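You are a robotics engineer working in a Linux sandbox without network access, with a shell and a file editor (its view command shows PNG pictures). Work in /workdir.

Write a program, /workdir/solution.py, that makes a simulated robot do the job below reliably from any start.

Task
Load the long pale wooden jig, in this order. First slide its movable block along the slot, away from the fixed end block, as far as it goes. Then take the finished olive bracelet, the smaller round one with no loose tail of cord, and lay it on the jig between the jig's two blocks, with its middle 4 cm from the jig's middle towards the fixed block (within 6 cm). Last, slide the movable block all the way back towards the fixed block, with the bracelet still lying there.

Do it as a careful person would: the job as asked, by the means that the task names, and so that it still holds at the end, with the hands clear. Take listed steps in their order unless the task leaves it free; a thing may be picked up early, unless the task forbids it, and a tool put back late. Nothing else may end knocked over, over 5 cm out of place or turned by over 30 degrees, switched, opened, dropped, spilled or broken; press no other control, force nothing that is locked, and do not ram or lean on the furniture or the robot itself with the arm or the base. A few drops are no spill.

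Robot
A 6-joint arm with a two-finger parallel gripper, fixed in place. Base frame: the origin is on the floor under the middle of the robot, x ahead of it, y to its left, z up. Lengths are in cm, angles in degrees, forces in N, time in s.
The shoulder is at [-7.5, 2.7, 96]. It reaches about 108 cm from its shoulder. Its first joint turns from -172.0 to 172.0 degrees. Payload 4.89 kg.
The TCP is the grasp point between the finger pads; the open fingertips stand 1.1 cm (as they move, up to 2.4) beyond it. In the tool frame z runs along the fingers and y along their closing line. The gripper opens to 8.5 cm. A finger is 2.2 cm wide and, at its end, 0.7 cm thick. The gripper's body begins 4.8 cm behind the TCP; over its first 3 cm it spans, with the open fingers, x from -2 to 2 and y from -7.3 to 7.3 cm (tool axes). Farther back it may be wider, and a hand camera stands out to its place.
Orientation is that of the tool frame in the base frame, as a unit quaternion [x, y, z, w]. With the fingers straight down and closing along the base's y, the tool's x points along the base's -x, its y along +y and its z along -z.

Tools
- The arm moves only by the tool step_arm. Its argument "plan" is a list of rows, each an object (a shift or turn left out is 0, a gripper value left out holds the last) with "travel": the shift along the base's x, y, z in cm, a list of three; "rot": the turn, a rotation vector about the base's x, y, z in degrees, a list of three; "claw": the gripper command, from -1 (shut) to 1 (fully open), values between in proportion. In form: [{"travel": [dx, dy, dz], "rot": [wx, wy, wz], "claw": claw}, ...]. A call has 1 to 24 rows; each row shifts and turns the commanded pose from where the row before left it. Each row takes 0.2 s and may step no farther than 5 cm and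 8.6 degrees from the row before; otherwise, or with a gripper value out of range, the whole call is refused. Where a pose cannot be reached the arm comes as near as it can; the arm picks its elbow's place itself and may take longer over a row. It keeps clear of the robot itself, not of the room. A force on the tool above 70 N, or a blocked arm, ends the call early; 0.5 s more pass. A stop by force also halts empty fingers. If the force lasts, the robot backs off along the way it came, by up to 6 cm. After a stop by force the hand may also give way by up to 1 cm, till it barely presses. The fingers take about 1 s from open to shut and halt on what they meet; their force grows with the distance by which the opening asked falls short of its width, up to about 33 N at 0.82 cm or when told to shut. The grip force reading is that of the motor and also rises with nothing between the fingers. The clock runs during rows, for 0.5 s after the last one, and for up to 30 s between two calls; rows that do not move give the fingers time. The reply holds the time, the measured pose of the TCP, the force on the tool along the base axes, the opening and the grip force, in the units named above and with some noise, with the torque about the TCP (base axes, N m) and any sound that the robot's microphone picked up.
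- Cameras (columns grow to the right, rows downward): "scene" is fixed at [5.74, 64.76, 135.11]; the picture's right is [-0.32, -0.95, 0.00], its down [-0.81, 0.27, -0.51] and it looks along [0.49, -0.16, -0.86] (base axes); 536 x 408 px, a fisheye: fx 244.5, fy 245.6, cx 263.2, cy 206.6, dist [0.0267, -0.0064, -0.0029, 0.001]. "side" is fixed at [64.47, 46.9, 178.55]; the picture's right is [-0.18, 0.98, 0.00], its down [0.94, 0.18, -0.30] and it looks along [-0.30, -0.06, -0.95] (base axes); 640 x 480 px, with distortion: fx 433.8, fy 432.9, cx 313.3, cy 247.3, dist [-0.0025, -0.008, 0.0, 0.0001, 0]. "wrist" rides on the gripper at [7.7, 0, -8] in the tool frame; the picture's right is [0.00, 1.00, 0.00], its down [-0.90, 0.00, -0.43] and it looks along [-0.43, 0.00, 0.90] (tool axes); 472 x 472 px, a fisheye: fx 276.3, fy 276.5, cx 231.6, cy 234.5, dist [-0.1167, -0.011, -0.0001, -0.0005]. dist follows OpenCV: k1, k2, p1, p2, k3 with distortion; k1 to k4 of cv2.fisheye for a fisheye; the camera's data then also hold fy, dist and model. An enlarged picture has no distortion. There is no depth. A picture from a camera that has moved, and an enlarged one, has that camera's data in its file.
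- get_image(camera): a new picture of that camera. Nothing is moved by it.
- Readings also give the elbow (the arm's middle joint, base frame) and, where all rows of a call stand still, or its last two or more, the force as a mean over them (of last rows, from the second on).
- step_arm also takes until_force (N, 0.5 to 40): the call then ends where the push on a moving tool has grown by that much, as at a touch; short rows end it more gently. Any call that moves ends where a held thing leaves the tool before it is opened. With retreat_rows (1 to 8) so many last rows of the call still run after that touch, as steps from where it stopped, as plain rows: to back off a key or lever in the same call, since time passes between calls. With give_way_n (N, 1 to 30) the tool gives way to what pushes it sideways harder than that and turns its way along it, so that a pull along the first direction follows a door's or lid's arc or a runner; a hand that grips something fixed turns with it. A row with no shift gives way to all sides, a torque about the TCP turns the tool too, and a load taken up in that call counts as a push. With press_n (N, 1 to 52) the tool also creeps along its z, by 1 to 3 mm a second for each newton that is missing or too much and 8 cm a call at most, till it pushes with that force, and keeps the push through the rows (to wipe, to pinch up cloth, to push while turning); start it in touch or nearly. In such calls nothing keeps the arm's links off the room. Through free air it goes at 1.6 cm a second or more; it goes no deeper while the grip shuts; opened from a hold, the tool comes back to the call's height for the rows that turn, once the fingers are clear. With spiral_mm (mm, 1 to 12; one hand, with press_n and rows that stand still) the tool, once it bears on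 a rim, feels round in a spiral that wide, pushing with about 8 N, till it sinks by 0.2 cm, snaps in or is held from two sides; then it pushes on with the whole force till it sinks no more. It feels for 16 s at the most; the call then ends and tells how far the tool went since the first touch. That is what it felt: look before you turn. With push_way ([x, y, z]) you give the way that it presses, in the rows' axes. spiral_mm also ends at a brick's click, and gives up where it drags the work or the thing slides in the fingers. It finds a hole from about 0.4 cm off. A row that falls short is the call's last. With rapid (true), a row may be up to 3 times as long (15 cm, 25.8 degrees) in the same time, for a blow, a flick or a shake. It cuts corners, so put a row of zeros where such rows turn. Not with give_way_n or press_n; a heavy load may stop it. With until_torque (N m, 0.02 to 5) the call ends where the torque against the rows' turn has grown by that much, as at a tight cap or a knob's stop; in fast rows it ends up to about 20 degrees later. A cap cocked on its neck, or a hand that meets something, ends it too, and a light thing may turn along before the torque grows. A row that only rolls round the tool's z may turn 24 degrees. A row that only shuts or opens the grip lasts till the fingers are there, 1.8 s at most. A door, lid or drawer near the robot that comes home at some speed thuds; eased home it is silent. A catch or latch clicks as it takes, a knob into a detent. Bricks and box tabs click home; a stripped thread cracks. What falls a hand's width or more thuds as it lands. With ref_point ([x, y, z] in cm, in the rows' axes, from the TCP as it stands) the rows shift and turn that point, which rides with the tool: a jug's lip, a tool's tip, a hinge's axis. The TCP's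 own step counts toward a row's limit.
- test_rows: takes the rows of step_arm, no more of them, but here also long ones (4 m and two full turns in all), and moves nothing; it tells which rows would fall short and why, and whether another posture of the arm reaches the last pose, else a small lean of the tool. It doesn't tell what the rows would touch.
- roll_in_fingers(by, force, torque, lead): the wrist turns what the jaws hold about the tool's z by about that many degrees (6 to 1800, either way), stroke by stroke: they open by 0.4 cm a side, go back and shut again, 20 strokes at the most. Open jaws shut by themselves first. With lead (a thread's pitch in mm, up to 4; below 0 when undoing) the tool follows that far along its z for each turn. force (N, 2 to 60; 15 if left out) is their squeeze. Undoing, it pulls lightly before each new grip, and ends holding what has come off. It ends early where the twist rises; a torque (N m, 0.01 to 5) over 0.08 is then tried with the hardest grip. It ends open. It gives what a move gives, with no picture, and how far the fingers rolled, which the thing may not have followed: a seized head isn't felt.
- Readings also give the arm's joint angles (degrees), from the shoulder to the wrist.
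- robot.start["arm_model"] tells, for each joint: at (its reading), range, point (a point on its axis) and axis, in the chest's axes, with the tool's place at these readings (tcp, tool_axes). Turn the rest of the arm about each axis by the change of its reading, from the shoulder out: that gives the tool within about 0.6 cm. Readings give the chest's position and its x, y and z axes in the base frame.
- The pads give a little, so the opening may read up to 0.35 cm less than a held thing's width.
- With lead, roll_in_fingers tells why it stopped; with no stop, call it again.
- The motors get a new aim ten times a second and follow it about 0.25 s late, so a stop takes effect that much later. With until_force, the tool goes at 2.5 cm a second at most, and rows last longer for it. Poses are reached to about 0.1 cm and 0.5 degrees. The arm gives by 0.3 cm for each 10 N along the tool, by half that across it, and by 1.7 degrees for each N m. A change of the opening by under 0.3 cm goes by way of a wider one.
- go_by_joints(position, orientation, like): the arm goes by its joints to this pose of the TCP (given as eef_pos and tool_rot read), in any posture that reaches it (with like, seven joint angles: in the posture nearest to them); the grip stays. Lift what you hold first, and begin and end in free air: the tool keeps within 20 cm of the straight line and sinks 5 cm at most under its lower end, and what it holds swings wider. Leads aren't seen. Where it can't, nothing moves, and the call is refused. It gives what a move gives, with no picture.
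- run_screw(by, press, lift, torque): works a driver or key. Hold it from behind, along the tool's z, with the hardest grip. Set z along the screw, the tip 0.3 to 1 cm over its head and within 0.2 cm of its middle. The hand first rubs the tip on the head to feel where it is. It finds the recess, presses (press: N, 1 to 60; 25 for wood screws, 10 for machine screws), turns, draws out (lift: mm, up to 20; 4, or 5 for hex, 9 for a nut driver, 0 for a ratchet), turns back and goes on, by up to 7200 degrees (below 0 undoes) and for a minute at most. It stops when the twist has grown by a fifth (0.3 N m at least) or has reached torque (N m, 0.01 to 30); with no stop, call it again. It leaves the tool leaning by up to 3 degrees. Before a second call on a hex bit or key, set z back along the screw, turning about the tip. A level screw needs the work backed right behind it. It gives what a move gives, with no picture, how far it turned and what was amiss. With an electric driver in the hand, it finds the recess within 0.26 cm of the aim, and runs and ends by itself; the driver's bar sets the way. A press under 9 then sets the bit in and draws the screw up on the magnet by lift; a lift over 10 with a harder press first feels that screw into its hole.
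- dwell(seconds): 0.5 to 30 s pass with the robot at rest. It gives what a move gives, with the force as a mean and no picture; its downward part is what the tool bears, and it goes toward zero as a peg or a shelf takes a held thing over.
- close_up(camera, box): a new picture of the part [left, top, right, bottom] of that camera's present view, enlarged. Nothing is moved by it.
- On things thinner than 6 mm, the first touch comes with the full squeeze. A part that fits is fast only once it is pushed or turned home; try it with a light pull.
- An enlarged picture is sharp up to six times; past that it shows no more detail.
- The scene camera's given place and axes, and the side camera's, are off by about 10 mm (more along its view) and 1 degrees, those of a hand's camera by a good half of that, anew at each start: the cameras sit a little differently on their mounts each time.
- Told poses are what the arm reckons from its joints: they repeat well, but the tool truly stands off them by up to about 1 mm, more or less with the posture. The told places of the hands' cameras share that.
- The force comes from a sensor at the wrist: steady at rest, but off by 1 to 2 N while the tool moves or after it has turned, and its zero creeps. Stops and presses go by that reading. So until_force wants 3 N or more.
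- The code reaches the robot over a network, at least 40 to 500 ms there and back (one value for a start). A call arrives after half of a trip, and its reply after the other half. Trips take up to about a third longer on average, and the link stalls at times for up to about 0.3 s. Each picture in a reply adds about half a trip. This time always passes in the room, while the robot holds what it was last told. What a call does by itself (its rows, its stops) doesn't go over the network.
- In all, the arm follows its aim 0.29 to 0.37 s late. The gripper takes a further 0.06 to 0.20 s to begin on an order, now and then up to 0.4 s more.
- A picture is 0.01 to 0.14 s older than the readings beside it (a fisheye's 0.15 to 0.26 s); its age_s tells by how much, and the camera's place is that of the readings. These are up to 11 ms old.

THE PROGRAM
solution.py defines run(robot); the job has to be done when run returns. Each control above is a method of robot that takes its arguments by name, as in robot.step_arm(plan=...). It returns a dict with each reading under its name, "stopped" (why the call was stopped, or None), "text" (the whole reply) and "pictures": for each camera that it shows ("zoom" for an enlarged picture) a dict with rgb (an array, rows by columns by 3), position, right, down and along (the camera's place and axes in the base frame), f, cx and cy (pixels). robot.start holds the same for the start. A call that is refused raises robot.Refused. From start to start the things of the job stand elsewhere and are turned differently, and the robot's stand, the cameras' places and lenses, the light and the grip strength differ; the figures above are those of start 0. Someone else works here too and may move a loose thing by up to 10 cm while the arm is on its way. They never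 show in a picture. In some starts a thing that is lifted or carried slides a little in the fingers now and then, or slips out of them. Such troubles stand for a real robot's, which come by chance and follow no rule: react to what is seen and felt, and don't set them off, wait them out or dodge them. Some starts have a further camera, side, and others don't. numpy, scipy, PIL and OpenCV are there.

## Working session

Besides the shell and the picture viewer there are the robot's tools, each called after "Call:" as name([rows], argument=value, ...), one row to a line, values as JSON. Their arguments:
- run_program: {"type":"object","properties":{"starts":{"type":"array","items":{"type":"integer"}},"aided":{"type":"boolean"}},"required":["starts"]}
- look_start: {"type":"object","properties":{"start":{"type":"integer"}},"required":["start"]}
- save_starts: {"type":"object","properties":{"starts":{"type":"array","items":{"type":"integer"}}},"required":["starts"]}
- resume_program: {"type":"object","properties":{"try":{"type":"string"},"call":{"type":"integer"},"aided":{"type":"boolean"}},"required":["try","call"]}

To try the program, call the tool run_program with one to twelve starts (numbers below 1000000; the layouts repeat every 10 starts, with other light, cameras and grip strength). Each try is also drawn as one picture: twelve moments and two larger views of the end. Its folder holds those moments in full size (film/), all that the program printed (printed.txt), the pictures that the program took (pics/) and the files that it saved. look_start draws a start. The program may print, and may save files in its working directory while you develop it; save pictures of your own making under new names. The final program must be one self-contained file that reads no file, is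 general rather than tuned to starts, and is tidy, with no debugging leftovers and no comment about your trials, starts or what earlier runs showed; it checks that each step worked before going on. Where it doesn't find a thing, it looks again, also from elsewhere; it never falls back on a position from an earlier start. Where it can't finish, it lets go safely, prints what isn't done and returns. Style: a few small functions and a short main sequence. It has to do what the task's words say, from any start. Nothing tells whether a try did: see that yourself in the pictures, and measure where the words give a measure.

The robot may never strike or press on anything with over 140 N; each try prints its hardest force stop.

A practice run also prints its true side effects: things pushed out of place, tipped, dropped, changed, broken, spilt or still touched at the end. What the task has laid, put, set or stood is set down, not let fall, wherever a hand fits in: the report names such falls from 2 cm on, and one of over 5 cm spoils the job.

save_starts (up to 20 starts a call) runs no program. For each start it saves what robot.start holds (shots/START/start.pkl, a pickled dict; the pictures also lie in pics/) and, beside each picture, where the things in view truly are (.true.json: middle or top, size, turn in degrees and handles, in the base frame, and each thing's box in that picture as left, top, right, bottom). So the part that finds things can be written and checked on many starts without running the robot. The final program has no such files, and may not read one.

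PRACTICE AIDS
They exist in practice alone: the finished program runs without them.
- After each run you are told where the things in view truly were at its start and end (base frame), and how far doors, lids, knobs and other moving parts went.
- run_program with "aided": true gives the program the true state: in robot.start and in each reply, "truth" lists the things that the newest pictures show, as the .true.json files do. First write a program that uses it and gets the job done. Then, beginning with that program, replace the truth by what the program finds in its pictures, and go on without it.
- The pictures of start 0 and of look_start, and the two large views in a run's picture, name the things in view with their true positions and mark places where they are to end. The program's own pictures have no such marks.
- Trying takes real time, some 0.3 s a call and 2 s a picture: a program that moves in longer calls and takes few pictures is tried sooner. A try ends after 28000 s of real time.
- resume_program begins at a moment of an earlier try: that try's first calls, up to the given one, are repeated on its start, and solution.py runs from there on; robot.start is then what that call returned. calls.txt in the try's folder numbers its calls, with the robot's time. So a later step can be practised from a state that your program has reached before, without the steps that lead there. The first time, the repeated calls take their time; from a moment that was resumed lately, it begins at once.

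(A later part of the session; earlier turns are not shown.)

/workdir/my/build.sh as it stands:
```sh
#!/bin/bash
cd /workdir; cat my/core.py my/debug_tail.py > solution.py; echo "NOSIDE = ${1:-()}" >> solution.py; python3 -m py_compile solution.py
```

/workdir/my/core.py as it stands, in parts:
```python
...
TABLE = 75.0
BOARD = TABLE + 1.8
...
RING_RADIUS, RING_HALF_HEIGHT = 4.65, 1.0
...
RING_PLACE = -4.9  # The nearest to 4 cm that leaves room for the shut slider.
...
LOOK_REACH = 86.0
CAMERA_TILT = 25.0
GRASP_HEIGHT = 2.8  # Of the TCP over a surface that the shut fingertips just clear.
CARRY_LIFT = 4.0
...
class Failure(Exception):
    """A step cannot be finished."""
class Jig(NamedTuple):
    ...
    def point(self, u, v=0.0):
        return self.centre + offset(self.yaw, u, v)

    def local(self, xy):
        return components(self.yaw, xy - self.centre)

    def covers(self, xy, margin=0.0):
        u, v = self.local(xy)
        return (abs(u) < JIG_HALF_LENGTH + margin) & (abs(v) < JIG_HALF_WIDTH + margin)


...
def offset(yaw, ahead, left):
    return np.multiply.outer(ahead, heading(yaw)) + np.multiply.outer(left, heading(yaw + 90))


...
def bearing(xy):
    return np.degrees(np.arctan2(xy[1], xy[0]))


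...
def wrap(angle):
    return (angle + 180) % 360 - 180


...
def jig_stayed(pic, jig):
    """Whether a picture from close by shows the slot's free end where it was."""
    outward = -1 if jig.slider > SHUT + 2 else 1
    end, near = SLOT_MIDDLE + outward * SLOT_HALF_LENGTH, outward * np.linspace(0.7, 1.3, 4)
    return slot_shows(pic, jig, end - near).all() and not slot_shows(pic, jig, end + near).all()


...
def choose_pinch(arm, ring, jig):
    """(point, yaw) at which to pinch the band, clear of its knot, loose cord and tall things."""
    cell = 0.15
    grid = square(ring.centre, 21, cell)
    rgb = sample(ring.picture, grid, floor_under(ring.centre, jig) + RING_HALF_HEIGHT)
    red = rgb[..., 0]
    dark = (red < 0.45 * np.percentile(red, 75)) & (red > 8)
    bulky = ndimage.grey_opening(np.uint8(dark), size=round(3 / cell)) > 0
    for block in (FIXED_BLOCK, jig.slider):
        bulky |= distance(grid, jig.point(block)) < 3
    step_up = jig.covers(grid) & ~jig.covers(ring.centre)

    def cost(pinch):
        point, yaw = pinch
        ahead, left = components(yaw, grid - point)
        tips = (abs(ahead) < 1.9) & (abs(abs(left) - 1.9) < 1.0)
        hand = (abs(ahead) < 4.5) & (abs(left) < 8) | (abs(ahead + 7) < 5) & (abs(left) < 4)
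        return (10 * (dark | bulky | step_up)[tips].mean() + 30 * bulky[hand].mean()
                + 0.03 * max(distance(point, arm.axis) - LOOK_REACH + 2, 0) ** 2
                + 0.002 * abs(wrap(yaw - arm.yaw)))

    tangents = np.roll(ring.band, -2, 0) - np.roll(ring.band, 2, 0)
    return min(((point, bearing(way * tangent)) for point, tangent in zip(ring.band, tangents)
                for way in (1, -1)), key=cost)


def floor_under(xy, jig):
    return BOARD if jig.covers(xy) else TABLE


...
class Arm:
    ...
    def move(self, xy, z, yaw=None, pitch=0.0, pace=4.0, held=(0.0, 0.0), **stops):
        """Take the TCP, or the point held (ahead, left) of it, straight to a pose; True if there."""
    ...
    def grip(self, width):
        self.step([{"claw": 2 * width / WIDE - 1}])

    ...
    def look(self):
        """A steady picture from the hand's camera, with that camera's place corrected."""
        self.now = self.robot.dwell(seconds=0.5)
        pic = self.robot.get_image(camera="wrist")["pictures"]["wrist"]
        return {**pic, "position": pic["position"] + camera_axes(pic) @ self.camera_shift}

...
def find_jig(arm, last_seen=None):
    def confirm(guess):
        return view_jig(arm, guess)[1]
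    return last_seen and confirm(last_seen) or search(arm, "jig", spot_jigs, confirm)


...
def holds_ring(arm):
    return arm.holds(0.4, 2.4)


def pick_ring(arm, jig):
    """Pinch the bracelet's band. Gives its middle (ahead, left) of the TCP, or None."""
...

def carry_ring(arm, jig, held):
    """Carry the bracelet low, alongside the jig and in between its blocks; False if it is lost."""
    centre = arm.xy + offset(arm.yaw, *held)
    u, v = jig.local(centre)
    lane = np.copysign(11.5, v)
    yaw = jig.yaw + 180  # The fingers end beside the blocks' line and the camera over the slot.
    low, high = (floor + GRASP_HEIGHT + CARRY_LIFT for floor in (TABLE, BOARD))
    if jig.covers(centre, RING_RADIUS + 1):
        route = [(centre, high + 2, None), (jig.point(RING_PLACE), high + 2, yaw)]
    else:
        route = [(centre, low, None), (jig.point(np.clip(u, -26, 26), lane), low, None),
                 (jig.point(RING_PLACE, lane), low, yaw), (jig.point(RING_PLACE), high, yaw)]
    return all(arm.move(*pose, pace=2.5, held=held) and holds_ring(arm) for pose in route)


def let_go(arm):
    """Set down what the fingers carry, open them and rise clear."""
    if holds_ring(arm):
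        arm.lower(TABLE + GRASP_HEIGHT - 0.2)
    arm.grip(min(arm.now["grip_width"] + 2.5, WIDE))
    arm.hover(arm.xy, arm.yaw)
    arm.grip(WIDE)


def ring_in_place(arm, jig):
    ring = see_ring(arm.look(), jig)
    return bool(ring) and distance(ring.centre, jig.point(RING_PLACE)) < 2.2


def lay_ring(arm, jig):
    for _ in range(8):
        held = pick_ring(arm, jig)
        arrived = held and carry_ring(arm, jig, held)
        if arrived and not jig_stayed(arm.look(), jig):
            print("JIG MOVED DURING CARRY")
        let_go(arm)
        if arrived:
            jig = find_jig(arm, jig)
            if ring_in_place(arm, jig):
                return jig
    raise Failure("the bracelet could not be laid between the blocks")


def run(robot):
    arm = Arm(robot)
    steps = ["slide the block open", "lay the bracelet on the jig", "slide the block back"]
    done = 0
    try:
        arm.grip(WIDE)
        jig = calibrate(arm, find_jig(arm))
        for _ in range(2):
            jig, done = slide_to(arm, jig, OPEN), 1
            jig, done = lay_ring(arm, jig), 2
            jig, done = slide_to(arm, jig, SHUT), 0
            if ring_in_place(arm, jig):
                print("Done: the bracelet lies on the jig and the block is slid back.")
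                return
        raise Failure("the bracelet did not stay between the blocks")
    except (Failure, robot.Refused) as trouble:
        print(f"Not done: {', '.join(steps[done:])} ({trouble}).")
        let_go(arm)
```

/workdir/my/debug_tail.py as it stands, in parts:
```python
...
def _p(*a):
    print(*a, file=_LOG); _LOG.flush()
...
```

```bash
cd /workdir && cp my/core.py my/core_v2.py && python3 - <<'E'
s = open('my/core.py').read()
a = s.index('def carry_ring(')
b = s.index('def let_go(')
s = s[:a] + '''def plan_route(arm, jig, centre):
    """Poses that take the bracelet's middle low, alongside the jig and in between its blocks."""
    u, v = jig.local(centre)
    lane = np.copysign(11.5, v)
    yaw = jig.yaw + 180  # The fingers end beside the blocks' line and the camera over the slot.
    low, high = (floor + GRASP_HEIGHT + CARRY_LIFT for floor in (TABLE, BOARD))
    if jig.covers(centre, RING_RADIUS + 1):
        return [(centre, high + 2, arm.yaw), (jig.point(RING_PLACE), high + 2, yaw)]
    return [(centre, low, arm.yaw), (jig.point(np.clip(u, -26, 26), lane), low, arm.yaw),
            (jig.point(RING_PLACE, lane), low, yaw), (jig.point(RING_PLACE), high, yaw)]


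def carry_ring(arm, jig, held):
    """Bring the bracelet over its place; False if it is lost, or taken back from a moved jig."""
    def follow(poses):
        return all(arm.move(*pose, pace=2.5, held=held) and holds_ring(arm) for pose in poses)

    route = plan_route(arm, jig, arm.xy + offset(arm.yaw, *held))
    arrived = follow(route)
    if arrived and not jig_stayed(arm.look(), jig):
        follow(route[-2::-1])
        return False
    return arrived


''' + s[b:]
a = s.index('def lay_ring(')
b = s.index('def run(')
s = s[:a] + '''def lay_ring(arm, jig):
    for _ in range(8):
        held = pick_ring(arm, jig)
        arrived = held and carry_ring(arm, jig, held)
        let_go(arm)
        jig = find_jig(arm, jig)
        if arrived and ring_in_place(arm, jig):
            return jig
    raise Failure("the bracelet could not be laid between the blocks")


''' + s[b:]
open('my/core.py','w').write(s)

t = open('my/debug_tail.py').read()
t += '''

# ---- development: rehearse recovery by letting the bracelet go at chosen spots
_pr = plan_route
_cr = carry_ring
_K = {'n': 0}
def carry_ring(arm, jig, held):
    key = round(arm.robot.start['eef_pos'][0], 1)
    spots = SPOTS.get(key, SPOTS.get('all', []))
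    if _K['n'] < len(spots):
        u, v, z = spots[_K['n']]; _K['n'] += 1
        route = _pr(arm, jig, arm.xy + offset(arm.yaw, *held))
        route = route[:2 if len(route) > 2 else 1] + [(jig.point(u, 11.5), z, jig.yaw + 180), (jig.point(u, v), z, jig.yaw + 180)]
        for pose in route: arm.move(*pose, pace=2.5, held=held)
        arm.grip(3.5); arm.grip(0)
        _p('REHEARSAL release at', u, v, z)
        return False
    return _cr(arm, jig, held)
'''
open('my/debug_tail.py','w').write(t)
open('my/build.sh','w').write('''#!/bin/bash
cd /workdir; cat my/core.py my/debug_tail.py > solution.py; echo "NOSIDE = ${1:-()}" >> solution.py; echo "SPOTS = ${2:-dict()}" >> solution.py; python3 -m py_compile solution.py
''')
import pickle
for i in range(20):
    d = pickle.load(open(f'shots/{i}/start.pkl','rb')); print(i, d['eef_pos'], list(d['pictures']))
E
```

```text
0 [1.82, 48.02, 109.94] ['scene', 'wrist', 'side']
1 [32.5, 32.83, 101.92] ['scene', 'wrist', 'side']
2 [20.35, 43.26, 100.44] ['scene', 'wrist', 'side']
3 [52.27, 20.47, 108.97] ['scene', 'wrist', 'side']
4 [51.18, 28.05, 103.5] ['scene', 'wrist', 'side']
5 [-10.84, 46.65, 100.34] ['scene', 'wrist', 'side']
6 [45.73, 31.2, 102.85] ['scene', 'wrist', 'side']
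7 [-17.95, 53.1, 108.56] ['scene', 'wrist', 'side']
8 [-9.43, 55.42, 103.01] ['scene', 'wrist', 'side']
9 [8.84, 48.57, 103.85] ['scene', 'wrist', 'side']
10 [35.81, 53.65, 100.35] ['scene', 'wrist', 'side']
11 [47.86, 32.28, 103.01] ['scene', 'wrist', 'side']
12 [12.3, 42.17, 104.08] ['scene', 'wrist', 'side']
13 [48.82, 24.54, 106.26] ['scene', 'wrist', 'side']
14 [30.01, 51.43, 104.33] ['scene', 'wrist', 'side']
15 [48.44, 27.87, 106.0] ['scene', 'wrist', 'side']
16 [2.29, 43.16, 109.71] ['scene', 'wrist', 'side']
17 [23.82, 40.91, 103.64] ['scene', 'wrist', 'side']
18 [7.96, 51.32, 100.81] ['scene', 'wrist', 'side']
19 [55.32, 33.58, 99.98] ['scene', 'wrist', 'side']
```

```bash
cd /workdir && my/build.sh "()" "{1.8:[(3,11.5,81.8)], 32.5:[(-4.9,5,83)], 20.4:[(-4.9,0,83.6)], 20.3:[(-4.9,0,83.6)], 52.3:[(-4.9,3.3,83.3)], 51.2:[(-4.9,8,82.4)], -10.8:[(10,11.5,81.8)], 45.7:[(22,11.5,81.8)], -17.9:[(-4.9,11.5,81.8)], -18.0:[(-4.9,11.5,81.8)]}" && tail -3 solution.py
```

```text
    return _cr(arm, jig, held)
NOSIDE = ()
SPOTS = {1.8:[(3,11.5,81.8)], 32.5:[(-4.9,5,83)], 20.4:[(-4.9,0,83.6)], 20.3:[(-4.9,0,83.6)], 52.3:[(-4.9,3.3,83.3)], 51.2:[(-4.9,8,82.4)], -10.8:[(10,11.5,81.8)], 45.7:[(22,11.5,81.8)], -17.9:[(-4.9,11.5,81.8)], -18.0:[(-4.9,11.5,81.8)]}
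```

Call:
run_program(starts=[0,1,2,3,4,5,6,7], aided=true)

```text
start 0: the program ran to its end; ended at 170 s after 118 calls; force stops 0; side effects: none; picture: runs/008_start0/film.png
truly, at the start (base frame, cm): jig slider middle [24.7, 55.9, 78.3], slid to 4.0 (shut 0.0, open 8.0); finished olive bracelet middle [68.7, 42.4, 75.9], turned 52.0 degrees; bracelet jig middle [20.5, 60.1, 78.4], turned -45.0 degrees
truly, at the end (base frame, cm): jig slider middle [22.0, 58.5, 78.3], slid to 0.0 (shut 0.0, open 8.0); finished olive bracelet middle [17.4, 63.5, 77.7], turned -140.0 degrees; bracelet jig middle [20.6, 59.9, 78.4], turned -45.0 degrees; lighter button middle [37.8, 46.8, 75.5], slid to -0.0 (shut 0.0, open 0.4); yellow lighter middle [35.9, 43.7, 75.6], turned -132.0 degrees; length of olive paracord middle [37.4, 63.8, 75.2]; length of olive paracord middle [36.9, 66.1, 75.2]; length of olive paracord middle [37.8, 72.5, 75.2]; length of olive paracord middle [38.5, 79.9, 75.2]; cord offcut middle [55.9, 41.3, 75.2]; cord offcut middle [58.8, 43.6, 75.2]; length of olive paracord middle [52.4, 75.6, 75.2]; length of olive paracord middle [52.2, 80.8, 75.4]; length of olive paracord middle [54.1, 79.8, 75.3]; length of olive paracord middle [52.7, 82.7, 75.4]; length of olive paracord middle [52.7, 82.6, 75.4]
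truly, parts that move: jig slider slides from 0 (shut) to 80 (open) mm: 40 at the start, -0 to 80 on the way, 0 at the end; lighter button slides from 0 (shut) to 4 (open) mm: -0 at the start, -0 to -0 on the way, -0 at the end; phone side key slides from 0 (shut) to 2 (open) mm: -0 at the start, -0 to -0 on the way, -0 at the end; counter add key slides from 0 (shut) to 2 (open) mm: -0 at the start, -0 to -0 on the way, -0 at the end; counter clear key slides from 0 (shut) to 2 (open) mm: -0 at the start, -0 to -0 on the way, -0 at the end
Done: the bracelet lies on the jig and the block is slid back.
{'push_slider': 2, 'pick_ring': 2, 'carry_ring': 1, 'view_jig': 10}

start 1: the program ran to its end; ended at 211 s after 116 calls; force stops 0; side effects: none; picture: runs/008_start1/film.png
truly, at the start (base frame, cm): jig slider middle [24.7, 62.9, 78.3], slid to 4.0 (shut 0.0, open 8.0); finished olive bracelet middle [72.1, 47.5, 75.9], turned -176.0 degrees; bracelet jig middle [20.5, 67.2, 78.4], turned -45.0 degrees; yellow lighter middle [35.9, 50.8, 75.6], turned -132.0 degrees; cracked phone middle [54.9, 28.7, 75.4], turned -47.0 degrees; bracelet tail middle [59.2, 33.1, 75.2]; cord offcut middle [55.8, 48.4, 75.2]; cord offcut middle [58.8, 50.7, 75.2]
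truly, at the end (base frame, cm): jig slider middle [21.9, 66.1, 78.3], slid to -0.0 (shut 0.0, open 8.0); finished olive bracelet middle [16.8, 71.1, 77.7], turned -95.0 degrees; bracelet jig middle [20.5, 67.5, 78.4], turned -44.0 degrees; lighter button middle [37.8, 53.9, 75.5], slid to -0.0 (shut 0.0, open 0.4); yellow lighter middle [35.9, 50.8, 75.6], turned -132.0 degrees; length of olive paracord middle [37.4, 70.9, 75.2]; length of olive paracord middle [36.8, 73.2, 75.2]; length of olive paracord middle [37.7, 79.6, 75.2]; length of olive paracord middle [38.4, 87.0, 75.2]; cord offcut middle [55.8, 48.4, 75.2]; cord offcut middle [58.8, 50.7, 75.2]; length of olive paracord middle [52.4, 82.7, 75.2]; length of olive paracord middle [52.2, 87.9, 75.4]; length of olive paracord middle [54.1, 86.9, 75.3]; length of olive paracord middle [52.6, 89.8, 75.4]; length of olive paracord middle [52.6, 89.7, 75.4]
truly, parts that move: jig slider slides from 0 (shut) to 80 (open) mm: 40 at the start, -0 to 80 on the way, -0 at the end; lighter button slides from 0 (shut) to 4 (open) mm: -0 at the start, -0 to -0 on the way, -0 at the end; phone side key slides from 0 (shut) to 2 (open) mm: -0 at the start, -0 to -0 on the way, -0 at the end; counter add key slides from 0 (shut) to 2 (open) mm: -0 at the start, -0 to -0 on the way, -0 at the end; counter clear key slides from 0 (shut) to 2 (open) mm: -0 at the start, -0 to -0 on the way, -0 at the end
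Done: the bracelet lies on the jig and the block is slid back.
{'push_slider': 2, 'pick_ring': 2, 'carry_ring': 1, 'view_jig': 10}

start 2: the program ran to its end; ended at 181 s after 116 calls; force stops 0; side effects: none; picture: runs/008_start2/film.png
truly, at the start (base frame, cm): jig slider middle [24.7, 62.9, 78.3], slid to 4.0 (shut 0.0, open 8.0); finished olive bracelet middle [71.9, 51.9, 75.9], turned -84.0 degrees; bracelet jig middle [20.5, 67.2, 78.4], turned -45.0 degrees; yellow lighter middle [35.9, 50.8, 75.6], turned -132.0 degrees; length of olive paracord middle [37.4, 70.9, 75.2]; length of olive paracord middle [36.8, 73.2, 75.2]; cord offcut middle [55.9, 48.4, 75.2]
truly, at the end (base frame, cm): jig slider middle [22.0, 65.9, 78.3], slid to 0.01 (shut 0.0, open 8.0); finished olive bracelet middle [17.1, 70.6, 77.7], turned 74.0 degrees; bracelet jig middle [20.6, 67.3, 78.4], turned -45.0 degrees; lighter button middle [37.8, 53.9, 75.5], slid to -0.0 (shut 0.0, open 0.4); yellow lighter middle [35.9, 50.8, 75.6], turned -132.0 degrees; length of olive paracord middle [37.4, 70.9, 75.2]; length of olive paracord middle [36.8, 73.2, 75.2]; length of olive paracord middle [37.8, 79.6, 75.2]; length of olive paracord middle [38.5, 87.0, 75.2]; cord offcut middle [55.9, 48.4, 75.2]; cord offcut middle [58.8, 50.7, 75.2]; length of olive paracord middle [52.4, 82.7, 75.2]; length of olive paracord middle [52.2, 87.9, 75.4]; length of olive paracord middle [54.1, 86.9, 75.3]; length of olive paracord middle [52.7, 89.8, 75.4]; length of olive paracord middle [58.2, 84.6, 75.5]
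truly, parts that move: jig slider slides from 0 (shut) to 80 (open) mm: 40 at the start, 0 to 80 on the way, 0.1 at the end; lighter button slides from 0 (shut) to 4 (open) mm: -0 at the start, -0 to -0 on the way, -0 at the end; phone side key slides from 0 (shut) to 2 (open) mm: -0 at the start, -0 to -0 on the way, -0 at the end; counter add key slides from 0 (shut) to 2 (open) mm: -0 at the start, -0 to -0 on the way, -0 at the end; counter clear key slides from 0 (shut) to 2 (open) mm: -0 at the start, -0 to -0 on the way, -0 at the end
Done: the bracelet lies on the jig and the block is slid back.
{'push_slider': 2, 'pick_ring': 2, 'carry_ring': 1, 'view_jig': 10}

start 3: the program ran to its end; ended at 187 s after 116 calls; force stops 0; side effects: none; picture: runs/008_start3/film.png
truly, at the start (base frame, cm): jig slider middle [24.7, 62.9, 78.3], slid to 4.0 (shut 0.0, open 8.0); finished olive bracelet middle [76.4, 47.5, 75.9], turned 144.0 degrees; bracelet jig middle [20.5, 67.2, 78.4], turned -45.0 degrees; cracked phone middle [54.9, 28.7, 75.4], turned -47.0 degrees; bracelet tail middle [59.3, 33.0, 75.2]; olive bracelet with the bare white core middle [70.5, 27.7, 76.0], turned -45.0 degrees; olive spool middle [79.9, 32.8, 81.8], turned -45.0 degrees; cord offcut middle [55.9, 48.4, 75.2]
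truly, at the end (base frame, cm): jig slider middle [22.0, 65.8, 78.3], slid to -0.0 (shut 0.0, open 8.0); finished olive bracelet middle [16.8, 70.9, 77.7], turned -98.0 degrees; bracelet jig middle [20.6, 67.2, 78.4], turned -45.0 degrees; lighter button middle [37.8, 53.9, 75.5], slid to -0.0 (shut 0.0, open 0.4); yellow lighter middle [35.9, 50.8, 75.6], turned -132.0 degrees; length of olive paracord middle [37.4, 70.9, 75.2]; length of olive paracord middle [36.8, 73.2, 75.2]; length of olive paracord middle [37.8, 79.6, 75.2]; length of olive paracord middle [38.5, 87.0, 75.2]; cord offcut middle [55.9, 48.4, 75.2]; cord offcut middle [58.8, 50.7, 75.2]; length of olive paracord middle [52.4, 82.7, 75.2]; length of olive paracord middle [52.2, 87.9, 75.4]; length of olive paracord middle [54.1, 86.9, 75.3]; length of olive paracord middle [52.7, 89.8, 75.4]; length of olive paracord middle [52.7, 89.7, 75.4]
truly, parts that move: jig slider slides from 0 (shut) to 80 (open) mm: 40 at the start, -0 to 80 on the way, -0 at the end; lighter button slides from 0 (shut) to 4 (open) mm: -0 at the start, -0 to -0 on the way, -0 at the end; phone side key slides from 0 (shut) to 2 (open) mm: -0 at the start, -0 to -0 on the way, -0 at the end; counter add key slides from 0 (shut) to 2 (open) mm: -0 at the start, -0 to -0 on the way, -0 at the end; counter clear key slides from 0 (shut) to 2 (open) mm: -0 at the start, -0 to -0 on the way, -0 at the end
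Done: the bracelet lies on the jig and the block is slid back.
{'push_slider': 2, 'pick_ring': 2, 'carry_ring': 1, 'view_jig': 10}

start 4: the program ran to its end; ended at 176 s after 116 calls; force stops 0; side effects: none; picture: runs/008_start4/film.png
truly, at the start (base frame, cm): jig slider middle [14.6, 71.9, 78.3], slid to 4.0 (shut 0.0, open 8.0); finished olive bracelet middle [66.0, 58.9, 75.9], turned -31.0 degrees; bracelet jig middle [10.5, 76.3, 78.4], turned -47.0 degrees; cracked phone middle [54.9, 28.7, 75.4], turned -47.0 degrees; bracelet tail middle [59.3, 33.0, 75.2]; olive bracelet with the bare white core middle [70.5, 27.7, 76.0], turned -45.0 degrees; cord offcut middle [55.9, 48.4, 75.2]; olive spool middle [79.9, 32.8, 81.8], turned -45.0 degrees; cord offcut middle [58.8, 50.7, 75.2]; yellow lighter middle [35.9, 50.8, 75.6], turned -132.0 degrees; lighter button middle [37.8, 53.9, 75.5], slid to -0.0 (shut 0.0, open 0.4)
truly, at the end (base frame, cm): jig slider middle [12.0, 75.1, 78.3], slid to -0.0 (shut 0.0, open 8.0); finished olive bracelet middle [8.0, 80.0, 77.7], turned 78.0 degrees; bracelet jig middle [10.6, 76.5, 78.4], turned -47.0 degrees; length of olive paracord middle [36.8, 73.2, 75.2]; length of olive paracord middle [37.4, 70.9, 75.2]; length of olive paracord middle [37.8, 79.6, 75.2]; lighter button middle [37.8, 53.9, 75.5], slid to -0.0 (shut 0.0, open 0.4); yellow lighter middle [35.9, 50.8, 75.6], turned -132.0 degrees; length of olive paracord middle [38.5, 87.0, 75.2]; black buckle tongue middle [18.0, 98.3, 75.4], turned 25.0 degrees; black buckle middle [17.3, 99.8, 75.4], turned 25.0 degrees; length of olive paracord middle [52.4, 82.7, 75.2]; counter add key middle [7.2, 106.8, 78.7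], slid to -0.0 (shut 0.0, open 0.2); length of olive paracord middle [52.2, 87.9, 75.4]; length of olive paracord middle [54.1, 86.9, 75.3]; length of olive paracord middle [52.7, 89.8, 75.4]
truly, parts that move: jig slider slides from 0 (shut) to 80 (open) mm: 40 at the start, -0 to 80 on the way, -0 at the end; lighter button slides from 0 (shut) to 4 (open) mm: -0 at the start, -0 to -0 on the way, -0 at the end; counter add key slides from 0 (shut) to 2 (open) mm: -0 at the start, -0 to -0 on the way, -0 at the end; counter clear key slides from 0 (shut) to 2 (open) mm: -0 at the start, -0 to -0 on the way, -0 at the end; black buckle left prong turns from 0 (shut) to 11 (open) degrees: -0 at the start, -0 to -0 on the way, -0 at the end; black buckle right prong turns from 0 (shut) to 11 (open) degrees: -0 at the start, -0 to -0 on the way, -0 at the end
Done: the bracelet lies on the jig and the block is slid back.
{'push_slider': 2, 'pick_ring': 2, 'carry_ring': 1, 'view_jig': 10}

start 5: the program ran to its end; ended at 227 s after 140 calls; force stops 0; side effects: none; picture: runs/008_start5/film.png
truly, at the start (base frame, cm): jig slider middle [28.3, 59.4, 78.3], slid to 4.0 (shut 0.0, open 8.0); finished olive bracelet middle [70.3, 57.6, 75.9], turned -26.0 degrees; bracelet jig middle [24.0, 63.6, 78.4], turned -45.0 degrees
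truly, at the end (base frame, cm): jig slider middle [25.4, 62.2, 78.3], slid to -0.0 (shut 0.0, open 8.0); finished olive bracelet middle [20.5, 66.7, 77.7], turned -46.0 degrees; bracelet jig middle [24.0, 63.7, 78.4], turned -45.0 degrees; lighter button middle [41.3, 50.4, 75.5], slid to -0.0 (shut 0.0, open 0.4); yellow lighter middle [39.4, 47.3, 75.6], turned -132.0 degrees; length of olive paracord middle [41.0, 67.4, 75.2]; length of olive paracord middle [40.3, 69.7, 75.2]; length of olive paracord middle [41.3, 76.0, 75.2]; length of olive paracord middle [42.0, 83.5, 75.2]; cord offcut middle [59.4, 44.9, 75.2]; length of olive paracord middle [55.9, 79.2, 75.2]; length of olive paracord middle [55.7, 84.3, 75.4]; length of olive paracord middle [57.6, 83.3, 75.3]; length of olive paracord middle [56.2, 86.3, 75.4]; length of olive paracord middle [61.7, 81.1, 75.5]; length of olive paracord middle [56.2, 86.2, 75.4]
truly, parts that move: jig slider slides from 0 (shut) to 80 (open) mm: 40 at the start, -0 to 80 on the way, -0 at the end; lighter button slides from 0 (shut) to 4 (open) mm: -0 at the start, -0 to -0 on the way, -0 at the end; counter add key slides from 0 (shut) to 2 (open) mm: -0 at the start, -0 to -0 on the way, -0 at the end
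Done: the bracelet lies on the jig and the block is slid back.
{'push_slider': 2, 'pick_ring': 3, 'carry_ring': 1, 'view_jig': 11}

start 6: the program ran to its end; ended at 184 s after 118 calls; force stops 0; side effects: none; picture: runs/008_start6/film.png
truly, at the start (base frame, cm): jig slider middle [24.7, 70.0, 78.3], slid to 4.0 (shut 0.0, open 8.0); finished olive bracelet middle [67.9, 62.3, 75.9], turned -114.0 degrees; bracelet jig middle [20.5, 74.3, 78.4], turned -45.0 degrees; cracked phone middle [54.9, 35.8, 75.4], turned -47.0 degrees; bracelet tail middle [59.2, 40.1, 75.2]; olive bracelet with the bare white core middle [70.5, 34.8, 76.0], turned -45.0 degrees; cord offcut middle [55.8, 55.5, 75.2]; yellow lighter middle [35.9, 57.9, 75.6], turned -132.0 degrees; cord offcut middle [58.8, 57.8, 75.2]; olive spool middle [79.9, 39.9, 81.8], turned -45.0 degrees; lighter button middle [37.8, 61.0, 75.5], slid to -0.0 (shut 0.0, open 0.4)
truly, at the end (base frame, cm): jig slider middle [22.1, 72.9, 78.3], slid to 0.0 (shut 0.0, open 8.0); finished olive bracelet middle [17.5, 77.7, 77.7], turned 83.0 degrees; bracelet jig middle [20.7, 74.3, 78.4], turned -45.0 degrees; lighter button middle [37.8, 61.0, 75.5], slid to -0.0 (shut 0.0, open 0.4); yellow lighter middle [35.9, 57.9, 75.6], turned -132.0 degrees; length of olive paracord middle [37.4, 78.0, 75.2]; length of olive paracord middle [36.8, 80.2, 75.2]; length of olive paracord middle [37.7, 86.6, 75.2]; length of olive paracord middle [38.4, 94.1, 75.2]; length of olive paracord middle [52.4, 89.8, 75.2]; length of olive paracord middle [52.2, 95.0, 75.4]; length of olive paracord middle [54.1, 93.9, 75.3]; length of olive paracord middle [52.6, 96.9, 75.4]; length of olive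 paracord middle [52.6, 96.8, 75.4]; length of olive paracord middle [58.1, 91.7, 75.5]; length of olive paracord middle [53.4, 96.7, 75.4]
truly, parts that move: jig slider slides from 0 (shut) to 80 (open) mm: 40 at the start, -0 to 80 on the way, 0 at the end; lighter button slides from 0 (shut) to 4 (open) mm: -0 at the start, -0 to -0 on the way, -0 at the end; phone side key slides from 0 (shut) to 2 (open) mm: -0 at the start, -0 to -0 on the way, -0 at the end; counter add key slides from 0 (shut) to 2 (open) mm: -0 at the start, -0 to -0 on the way, -0 at the end; counter clear key slides from 0 (shut) to 2 (open) mm: -0 at the start, -0 to -0 on the way, -0 at the end
Done: the bracelet lies on the jig and the block is slid back.
{'push_slider': 2, 'pick_ring': 2, 'carry_ring': 1, 'view_jig': 10}

start 7: the program ran to its end; ended at 226 s after 128 calls; force stops 0; side effects: none; picture: runs/008_start7/film.png
truly, at the start (base frame, cm): jig slider middle [21.2, 59.4, 78.3], slid to 4.0 (shut 0.0, open 8.0); finished olive bracelet middle [70.4, 45.0, 75.9], turned 9.0 degrees; bracelet jig middle [17.0, 63.6, 78.4], turned -45.0 degrees
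truly, at the end (base frame, cm): jig slider middle [12.5, 63.0, 78.3], slid to -0.0 (shut 0.0, open 8.0); finished olive bracelet middle [7.8, 68.2, 77.7], turned 171.0 degrees; bracelet jig middle [11.0, 64.3, 78.4], turned -43.0 degrees; yellow lighter middle [32.3, 47.2, 75.6], turned -132.0 degrees; lighter button middle [34.3, 50.4, 75.5], slid to -0.0 (shut 0.0, open 0.4); length of olive paracord middle [33.9, 67.4, 75.2]; length of olive paracord middle [33.3, 69.6, 75.2]; length of olive paracord middle [34.2, 76.0, 75.2]; length of olive paracord middle [34.9, 83.5, 75.2]; cord offcut middle [52.3, 44.9, 75.2]; length of olive paracord middle [48.9, 79.2, 75.2]; black buckle tongue middle [14.4, 94.8, 75.4], turned 25.0 degrees; cord offcut middle [55.3, 47.1, 75.2]; black buckle middle [13.7, 96.3, 75.4], turned 25.0 degrees; length of olive paracord middle [48.7, 84.3, 75.4]; length of olive paracord middle [50.6, 83.3, 75.3]
truly, parts that move: jig slider slides from 0 (shut) to 80 (open) mm: 40 at the start, -0 to 80 on the way, -0 at the end; lighter button slides from 0 (shut) to 4 (open) mm: -0 at the start, -0 to -0 on the way, -0 at the end; phone side key slides from 0 (shut) to 2 (open) mm: -0 at the start, -0 to -0 on the way, -0 at the end; counter add key slides from 0 (shut) to 2 (open) mm: -0 at the start, -0 to -0 on the way, -0 at the end; counter clear key slides from 0 (shut) to 2 (open) mm: -0 at the start, -0 to -0 on the way, -0 at the end
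Done: the bracelet lies on the jig and the block is slid back.
{'push_slider': 3, 'pick_ring': 2, 'carry_ring': 1, 'view_jig': 11}
```

```bash
cd /workdir && for s in 1 4 5; do echo "== $s"; awk '/REHEARSAL/{f=1} f{print} /^carry_ring/{if(f) exit}' runs/008_start$s/log.txt | sed -e 's/jig slid[^f]*//' | cut -c1-175; done; echo; grep -v step runs/008_start5/log.txt | sed -e 's/jig slid[^f]*//' | cut -c1-175 | sed -n 8,24p
```

```text
== 1
REHEARSAL release at -4.9 5 83
   step 1 t 103.0 [17.91, 70.9, 83.03] j6 -66.5 F [0.0, -1.2, -0.1] w 2.5 0.1  
   step 3 t 104.7 [17.88, 70.86, 93.03] j6 -66.5 F [-0.2, -1.5, -0.2] w 2.5 0.0  
   step 1 t 106.0 [17.88, 70.87, 93.02] j6 -66.5 F [-0.3, -1.2, -0.3] w 2.5 0.2  
   step 1 t 108.0 [17.87, 70.94, 92.95] j6 -66.6 F [0.0, -1.4, -0.2] w 8.5 0.1  
let_go -> None    TRUE bracelet[20.8, 67.0, 78.4] -45.0/0 finished[20.3, 74.3, 77.5] -88.0/21
   step 24 t 113.8 [27.23, 61.12, 92.93] j6 74.2 F [0.4, 1.3, -1.8] w 8.46 0.3  
   step 3 t 115.4 [28.45, 59.83, 92.94] j6 92.3 F [0.7, 1.7, -1.8] w 8.46 0.1  
view_jig -> (pic, Jig[20.84 67.08] yaw -44.1 sc 1.000 sl 10.00)    TRUE bracelet[20.8, 67.0, 78.4] -45.0/0 finished[20.3, 74.3, 77.5] -88.0/21
   step 19 t 126.4 [19.64, 77.7, 92.97] j6 -9.9 F [0.1, -0.7, -0.6] w 8.46 0.0  
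see_ring -> Ring[20.39 74.28]    TRUE bracelet[20.8, 67.0, 78.4] -45.0/0 finished[20.3, 74.3, 77.5] -88.0/21
choose_pinch -> ([22.98 77.51], 138.7)    TRUE bracelet[20.8, 67.0, 78.4] -45.0/0 finished[20.3, 74.3, 77.5] -88.0/21
   step 1 t 130.5 [19.67, 77.68, 92.97] j6 -9.8 F [0.1, -0.3, -1.0] w 3.59 0.0  
   step 9 t 133.3 [23.06, 77.54, 92.95] j6 -70.6 F [-1.0, -1.2, -0.1] w 3.59 0.1  
see_ring -> Ring[20.09 74.  ]    TRUE bracelet[20.8, 67.0, 78.4] -45.0/0 finished[20.3, 74.3, 77.5] -88.0/21
   step 3 t 137.0 [22.8, 77.65, 84.49] j6 -70.7 F [-0.2, -1.0, 0.1] w 3.59 0.1  
ring_stayed -> True    TRUE bracelet[20.8, 67.0, 78.4] -45.0/0 finished[20.3, 74.3, 77.5] -88.0/21
   step 23 t 144.5 [22.8, 77.63, 77.84] j6 -70.7 F [-0.6, 0.1, 0.0] w 3.59 0.1  
ring_stayed -> True    TRUE bracelet[20.8, 67.0, 78.4] -45.0/0 finished[20.3, 74.3, 77.5] -88.0/21
   step 1 t 148.3 [22.82, 77.66, 77.91] j6 -70.7 F [-0.1, 0.3, 1.8] w 1.13 24.2  
pick_ring -> (-0.36, 4.55)    TRUE bracelet[20.8, 67.0, 78.4] -45.0/0 finished[20.0, 74.3, 77.3] -92.0/18
   step 4 t 150.0 [22.76, 77.6, 85.54] j6 -70.7 F [-0.7, -0.2, -1.2] w 0.82 25.0  
   step 2 t 151.4 [20.23, 74.05, 85.54] j6 -67.3 F [-0.4, -0.1, -0.3] w 0.82 24.6  
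jig_stayed -> True    TRUE bracelet[20.8, 67.0, 78.4] -45.0/0 finished[17.2, 70.7, 83.6] -95.0/2
carry_ring -> True    TRUE bracelet[20.8, 67.0, 78.4] -45.0/0 finished[17.2, 70.7, 83.6] -95.0/2
== 4
REHEARSAL release at -4.9 8 82.4
   step 1 t 86.2 [10.62, 81.61, 82.38] j6 -55.3 F [1.7, 0.0, 0.7] w 2.48 0.1  
   step 3 t 87.5 [10.62, 81.62, 93.07] j6 -55.3 F [1.7, 0.1, 1.0] w 2.48 0.1  
   step 1 t 88.4 [10.61, 81.6, 92.92] j6 -55.8 F [1.8, 0.1, 0.8] w 2.48 0.1  
   step 1 t 90.2 [10.61, 81.59, 92.97] j6 -55.8 F [1.6, 0.0, 0.8] w 8.53 0.1  
let_go -> None    TRUE bracelet[10.8, 76.1, 78.4] -47.0/0 finished[13.5, 84.6, 76.9] 58.0/13
   step 24 t 95.7 [17.13, 70.05, 93.0] j6 89.8 F [-0.6, 1.5, -1.7] w 8.53 0.0  
   step 3 t 97.0 [17.94, 68.66, 92.94] j6 110.0 F [-1.2, 1.2, -1.5] w 8.53 0.1  
view_jig -> (pic, Jig[10.95 76.17] yaw -47.3 sc 1.001 sl 10.00)    TRUE bracelet[10.8, 76.1, 78.4] -47.0/0 finished[13.5, 84.6, 76.9] 58.0/13
   step 20 t 105.9 [13.32, 85.63, 92.94] j6 -8.8 F [1.1, -0.1, 0.4] w 8.53 0.0  
see_ring -> Ring[13.06 84.93]    TRUE bracelet[10.8, 76.1, 78.4] -47.0/0 finished[13.5, 84.6, 76.9] 58.0/13
choose_pinch -> ([16.91 86.82], 114.29)    TRUE bracelet[10.8, 76.1, 78.4] -47.0/0 finished[13.5, 84.6, 76.9] 58.0/13
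   step 1 t 109.0 [13.34, 85.63, 92.93] j6 -8.7 F [1.1, -0.3, 0.4] w 3.56 0.1  
   step 5 t 110.7 [16.74, 85.31, 92.94] j6 -40.6 F [1.6, 0.6, 0.5] w 3.56 0.1  
see_ring -> Ring[12.87 84.89]    TRUE bracelet[10.8, 76.1, 78.4] -47.0/0 finished[13.5, 84.6, 76.9] 58.0/13
   step 3 t 113.5 [16.96, 86.88, 84.62] j6 -40.4 F [1.6, -0.2, 0.7] w 3.56 0.1  
ring_stayed -> True    TRUE bracelet[10.8, 76.1, 78.4] -47.0/0 finished[13.5, 84.6, 76.9] 58.0/13
   step 23 t 120.1 [16.94, 86.89, 77.87] j6 -40.4 F [-0.3, 0.1, 0.3] w 3.56 0.1  
ring_stayed -> True    TRUE bracelet[10.8, 76.1, 78.4] -47.0/0 finished[13.5, 84.6, 76.9] 58.0/13
   step 1 t 123.2 [16.95, 86.88, 77.92] j6 -40.4 F [-0.3, -0.3, 1.8] w 0.86 44.5  
pick_ring -> (-0.1, 4.55)    TRUE bracelet[10.8, 76.1, 78.4] -47.0/0 finished[13.3, 84.3, 76.3] 60.0/5
   step 4 t 124.7 [16.97, 86.9, 85.51] j6 -40.3 F [-0.1, 0.0, -0.2] w 0.86 44.5  
   step 3 t 126.1 [10.93, 82.91, 85.7] j6 -55.6 F [0.5, 0.1, 0.4] w 0.76 44.7  
jig_stayed -> True    TRUE bracelet[10.8, 76.1, 78.4] -47.0/0 finished[8.3, 79.2, 84.0] 77.0/5
carry_ring -> True    TRUE bracelet[10.8, 76.1, 78.4] -47.0/0 finished[8.3, 79.2, 84.0] 77.0/5
== 5
REHEARSAL release at 10 11.5 81.8
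   step 1 t 87.9 [36.65, 60.63, 81.83] j6 -83.2 F [1.9, -2.0, -2.0] w 2.48 0.1  
   step 3 t 89.3 [36.64, 60.61, 93.02] j6 -83.3 F [1.7, -1.4, -2.0] w 2.48 0.0  
   step 1 t 90.2 [36.65, 60.62, 93.02] j6 -83.3 F [1.2, -1.6, -1.5] w 2.48 0.0  
   step 1 t 92.0 [36.64, 60.62, 93.02] j6 -83.2 F [1.6, -2.0, -1.6] w 8.53 0.2  
let_go -> None    TRUE bracelet[24.3, 63.4, 78.4] -45.0/0 finished[39.6, 63.4, 76.2] 48.0/0
   step 24 t 97.6 [32.37, 56.29, 92.94] j6 68.1 F [-2.1, 3.9, 1.0] w 8.53 0.0  
   step 3 t 99.0 [31.81, 55.75, 92.99] j6 87.9 F [-2.2, 4.2, 1.5] w 8.53 0.1  
view_jig -> (pic, Jig[24.4  63.26] yaw -45.3 sc 0.999 sl 10.00)    TRUE bracelet[24.3, 63.4, 78.4] -45.0/0 finished[39.6, 63.4, 76.2] 48.0/0
   step 16 t 107.8 [40.46, 65.87, 92.96] j6 -10.4 F [0.4, -0.4, -0.5] w 8.53 0.0  
see_ring -> Ring[39.18 63.42]    TRUE bracelet[24.3, 63.4, 78.4] -45.0/0 finished[39.6, 63.4, 76.2] 48.0/0
choose_pinch -> ([36.23 66.81], -128.84)    TRUE bracelet[24.3, 63.4, 78.4] -45.0/0 finished[39.6, 63.4, 76.2] 48.0/0
   step 1 t 111.2 [40.46, 65.85, 92.97] j6 -10.3 F [-0.1, -0.1, -0.4] w 3.67 0.0  
   step 24 t 116.8 [36.42, 66.82, 92.98] j6 -169.5 F [1.6, -2.2, -1.9] w 3.67 0.0  
   step 1 t 118.6 [36.18, 66.85, 92.97] j6 -175.2 F [1.8, -1.9, -1.8] w 3.67 0.0  
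see_ring -> Ring[39.21 63.62]    TRUE bracelet[24.3, 63.4, 78.4] -45.0/0 finished[39.6, 63.4, 76.2] 48.0/0
   step 3 t 122.5 [36.01, 67.17, 85.47] j6 -175.3 F [0.7, -2.0, -2.2] w 3.67 0.1  {'out of reach, approached as far as the arm can': 'row 3 (row 3: joint 6 at its end (1 is at
pick_ring -> None    TRUE bracelet[24.3, 63.4, 78.4] -45.0/0 finished[39.6, 63.4, 76.2] 48.0/0
   step 1 t 123.9 [36.02, 67.17, 85.47] j6 -175.3 F [0.9, -1.9, -2.1] w 6.16 0.1  
   step 2 t 125.1 [36.0, 67.14, 93.03] j6 -175.3 F [1.5, -2.2, -2.1] w 6.16 0.1  
   step 1 t 126.1 [36.07, 67.24, 93.0] j6 -175.3 F [1.5, -1.5, -1.8] w 6.16 0.0  
   step 1 t 127.5 [36.07, 67.24, 93.01] j6 -175.5 F [1.4, -1.4, -1.9] w 8.53 0.1  
let_go -> None    TRUE bracelet[24.3, 63.4, 78.4] -45.0/0 finished[39.6, 63.4, 76.2] 48.0/0
   step 24 t 133.1 [33.42, 60.5, 92.99] j6 -9.8 F [0.0, 0.6, -0.3] w 8.53 0.1  
   step 16 t 137.2 [31.69, 55.99, 93.03] j6 88.1 F [-2.3, 4.3, 1.9] w 8.53 0.2  
view_jig -> (pic, Jig[24.37 63.26] yaw -45.2 sc 1.000 sl 9.95)    TRUE bracelet[24.3, 63.4, 78.4] -45.0/0 finished[39.6, 63.4, 76.2] 48.0/0
   step 16 t 145.6 [40.32, 65.97, 92.99] j6 -10.6 F [0.1, 0.2, -0.8] w 8.53 0.1  
see_ring -> Ring[39.18 63.41]    TRUE bracelet[24.3, 63.4, 78.4] -45.0/0 finished[39.6, 63.4, 76.2] 48.0/0
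choose_pinch -> ([36.23 66.8 ], -129.12)    TRUE bracelet[24.3, 63.4, 78.4] -45.0/0 finished[39.6, 63.4, 76.2] 48.0/0
   step 1 t 148.8 [40.31, 65.95, 92.99] j6 -10.5 F [-0.1, -0.7, -0.6] w 3.65 0.0  
   step 24 t 154.4 [36.51, 66.65, 92.96] j6 -169.3 F [2.0, -1.6, -1.4] w 3.65 0.0  
   step 1 t 155.4 [36.26, 66.69, 92.93] j6 -175.1 F [2.0, -2.3, -1.8] w 3.65 0.0  
see_ring -> Ring[39.23 63.63]    TRUE bracelet[24.3, 63.4, 78.4] -45.0/0 finished[39.6, 63.4, 76.2] 48.0/0
   step 3 t 158.6 [36.15, 67.15, 84.53] j6 -175.3 F [0.8, -1.8, -1.3] w 3.65 0.1  
ring_stayed -> True    TRUE bracelet[24.3, 63.4, 78.4] -45.0/0 finished[39.6, 63.4, 76.2] 48.0/0
   step 23 t 165.5 [36.2, 67.12, 77.86] j6 -175.3 F [0.2, -0.2, -0.6] w 3.65 0.0  
ring_stayed -> True    TRUE bracelet[24.3, 63.4, 78.4] -45.0/0 finished[39.6, 63.4, 76.2] 48.0/0
   step 1 t 168.7 [36.2, 67.12, 77.88] j6 -175.3 F [0.4, -0.3, -0.5] w 0.76 30.7  
pick_ring -> (0.77, 4.45)    TRUE bracelet[24.3, 63.4, 78.4] -45.0/0 finished[39.5, 63.5, 76.2] 50.0/2
   step 2 t 170.0 [36.16, 67.12, 81.82] j6 -175.3 F [-0.2, -0.1, -0.8] w 0.68 30.4  
   step 1 t 171.3 [36.74, 67.65, 81.75] j6 -175.3 F [-0.4, 0.3, -1.1] w 0.68 30.2  
   step 14 t 174.9 [32.89, 77.33, 81.75] j6 -74.5 F [0.2, -0.1, -1.0] w 0.68 30.0  
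   step 5 t 176.7 [24.62, 69.29, 83.58] j6 -70.5 F [0.2, 0.0, -1.0] w 0.68 29.6  
jig_stayed -> True    TRUE bracelet[24.3, 63.4, 78.4] -45.0/0 finished[20.7, 66.4, 81.9] -46.0/2
carry_ring -> True    TRUE bracelet[24.3, 63.4, 78.4] -45.0/0 finished[20.7, 66.4, 81.9] -46.0/2

jig_stayed -> True    TRUE bracelet[24.0, 63.6, 78.4] -45.0/0 finished[70.3, 57.6, 75.9] -26.0/0
push_slider -> None    TRUE bracelet[24.3, 63.4, 78.4] -45.0/0 finished[70.3, 57.6, 75.9] -26.0/0
view_jig -> (pic, Jig[24.38 63.27] yaw -45.2 sc 0.999 sl 10.00)    TRUE bracelet[24.3, 63.4, 78.4] -45.0/0 finished[70.3, 57.6, 75.9] -26.0/0
see_ring -> Ring[70.32 57.71]    TRUE bracelet[24.3, 63.4, 78.4] -45.0/0 finished[70.3, 57.6, 75.9] -26.0/0
choose_pinch -> ([66.07 59.7 ], 58.08)    TRUE bracelet[24.3, 63.4, 78.4] -45.0/0 finished[70.3, 57.6, 75.9] -26.0/0
see_ring -> Ring[70.24 57.71]    TRUE bracelet[24.3, 63.4, 78.4] -45.0/0 finished[70.3, 57.6, 75.9] -26.0/0
ring_stayed -> True    TRUE bracelet[24.3, 63.4, 78.4] -45.0/0 finished[70.3, 57.6, 75.9] -26.0/0
ring_stayed -> True    TRUE bracelet[24.3, 63.4, 78.4] -45.0/0 finished[70.3, 57.6, 75.9] -26.0/0
pick_ring -> (0.51, -4.66)    TRUE bracelet[24.3, 63.4, 78.4] -45.0/0 finished[70.1, 57.4, 75.9] -28.0/0
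REHEARSAL release at 10 11.5 81.8
let_go -> None    TRUE bracelet[24.3, 63.4, 78.4] -45.0/0 finished[39.6, 63.4, 76.2] 48.0/0
view_jig -> (pic, Jig[24.4  63.26] yaw -45.3 sc 0.999 sl 10.00)    TRUE bracelet[24.3, 63.4, 78.4] -45.0/0 finished[39.6, 63.4, 76.2] 48.0/0
see_ring -> Ring[39.18 63.42]    TRUE bracelet[24.3, 63.4, 78.4] -45.0/0 finished[39.6, 63.4, 76.2] 48.0/0
choose_pinch -> ([36.23 66.81], -128.84)    TRUE bracelet[24.3, 63.4, 78.4] -45.0/0 finished[39.6, 63.4, 76.2] 48.0/0
see_ring -> Ring[39.21 63.62]    TRUE bracelet[24.3, 63.4, 78.4] -45.0/0 finished[39.6, 63.4, 76.2] 48.0/0
pick_ring -> None    TRUE bracelet[24.3, 63.4, 78.4] -45.0/0 finished[39.6, 63.4, 76.2] 48.0/0
let_go -> None    TRUE bracelet[24.3, 63.4, 78.4] -45.0/0 finished[39.6, 63.4, 76.2] 48.0/0
```

```bash
cd /workdir && python3 - <<'E'
s = open('my/core.py').read()
old = s[s.index("    tangents = np.roll(ring.band, -2, 0)"):s.index("def floor_under")]
new = '''    tangents = np.roll(ring.band, -2, 0) - np.roll(ring.band, 2, 0)
    pinches = [(point, bearing(way * tangent)) for point, tangent in zip(ring.band, tangents)
               for way in (1, -1)]
    outward = bearing(ring.centre - arm.axis)
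    return min((pinch for pinch in pinches if abs(wrap(pinch[1] - outward)) < WRIST_TURN), key=cost)


'''
s = s.replace(old, new)
s = s.replace("CAMERA_TILT = 25.0\n", "WRIST_TURN = 145.0  # Either way from facing outward, well inside the last joint's range.\nCAMERA_TILT = 25.0\n")
open('my/core.py','w').write(s)
t = open('my/debug_tail.py').read()
t += '''

# ---- development: make a check fail once
def _once(name, nth):
    f = globals()[name]; c = [0]
    def g(*a, **k):
        r = f(*a, **k); c[0] += 1
        if FAKE and c[0] == nth:
            _p('REHEARSAL', name, 'False'); return False
        return r
    globals()[name] = g
_once('jig_stayed', 3); _once('ring_in_place', 2)
'''
open('my/debug_tail.py','w').write(t)
b = open('my/build.sh').read().replace('python3 -m', 'echo "FAKE = ${3:-False}" >> solution.py; python3 -m')
open('my/build.sh','w').write(b)
E
my/build.sh "('side','scene')" "dict()" True; tail -3 solution.py
```

```text
NOSIDE = ('side','scene')
SPOTS = dict()
FAKE = True
```

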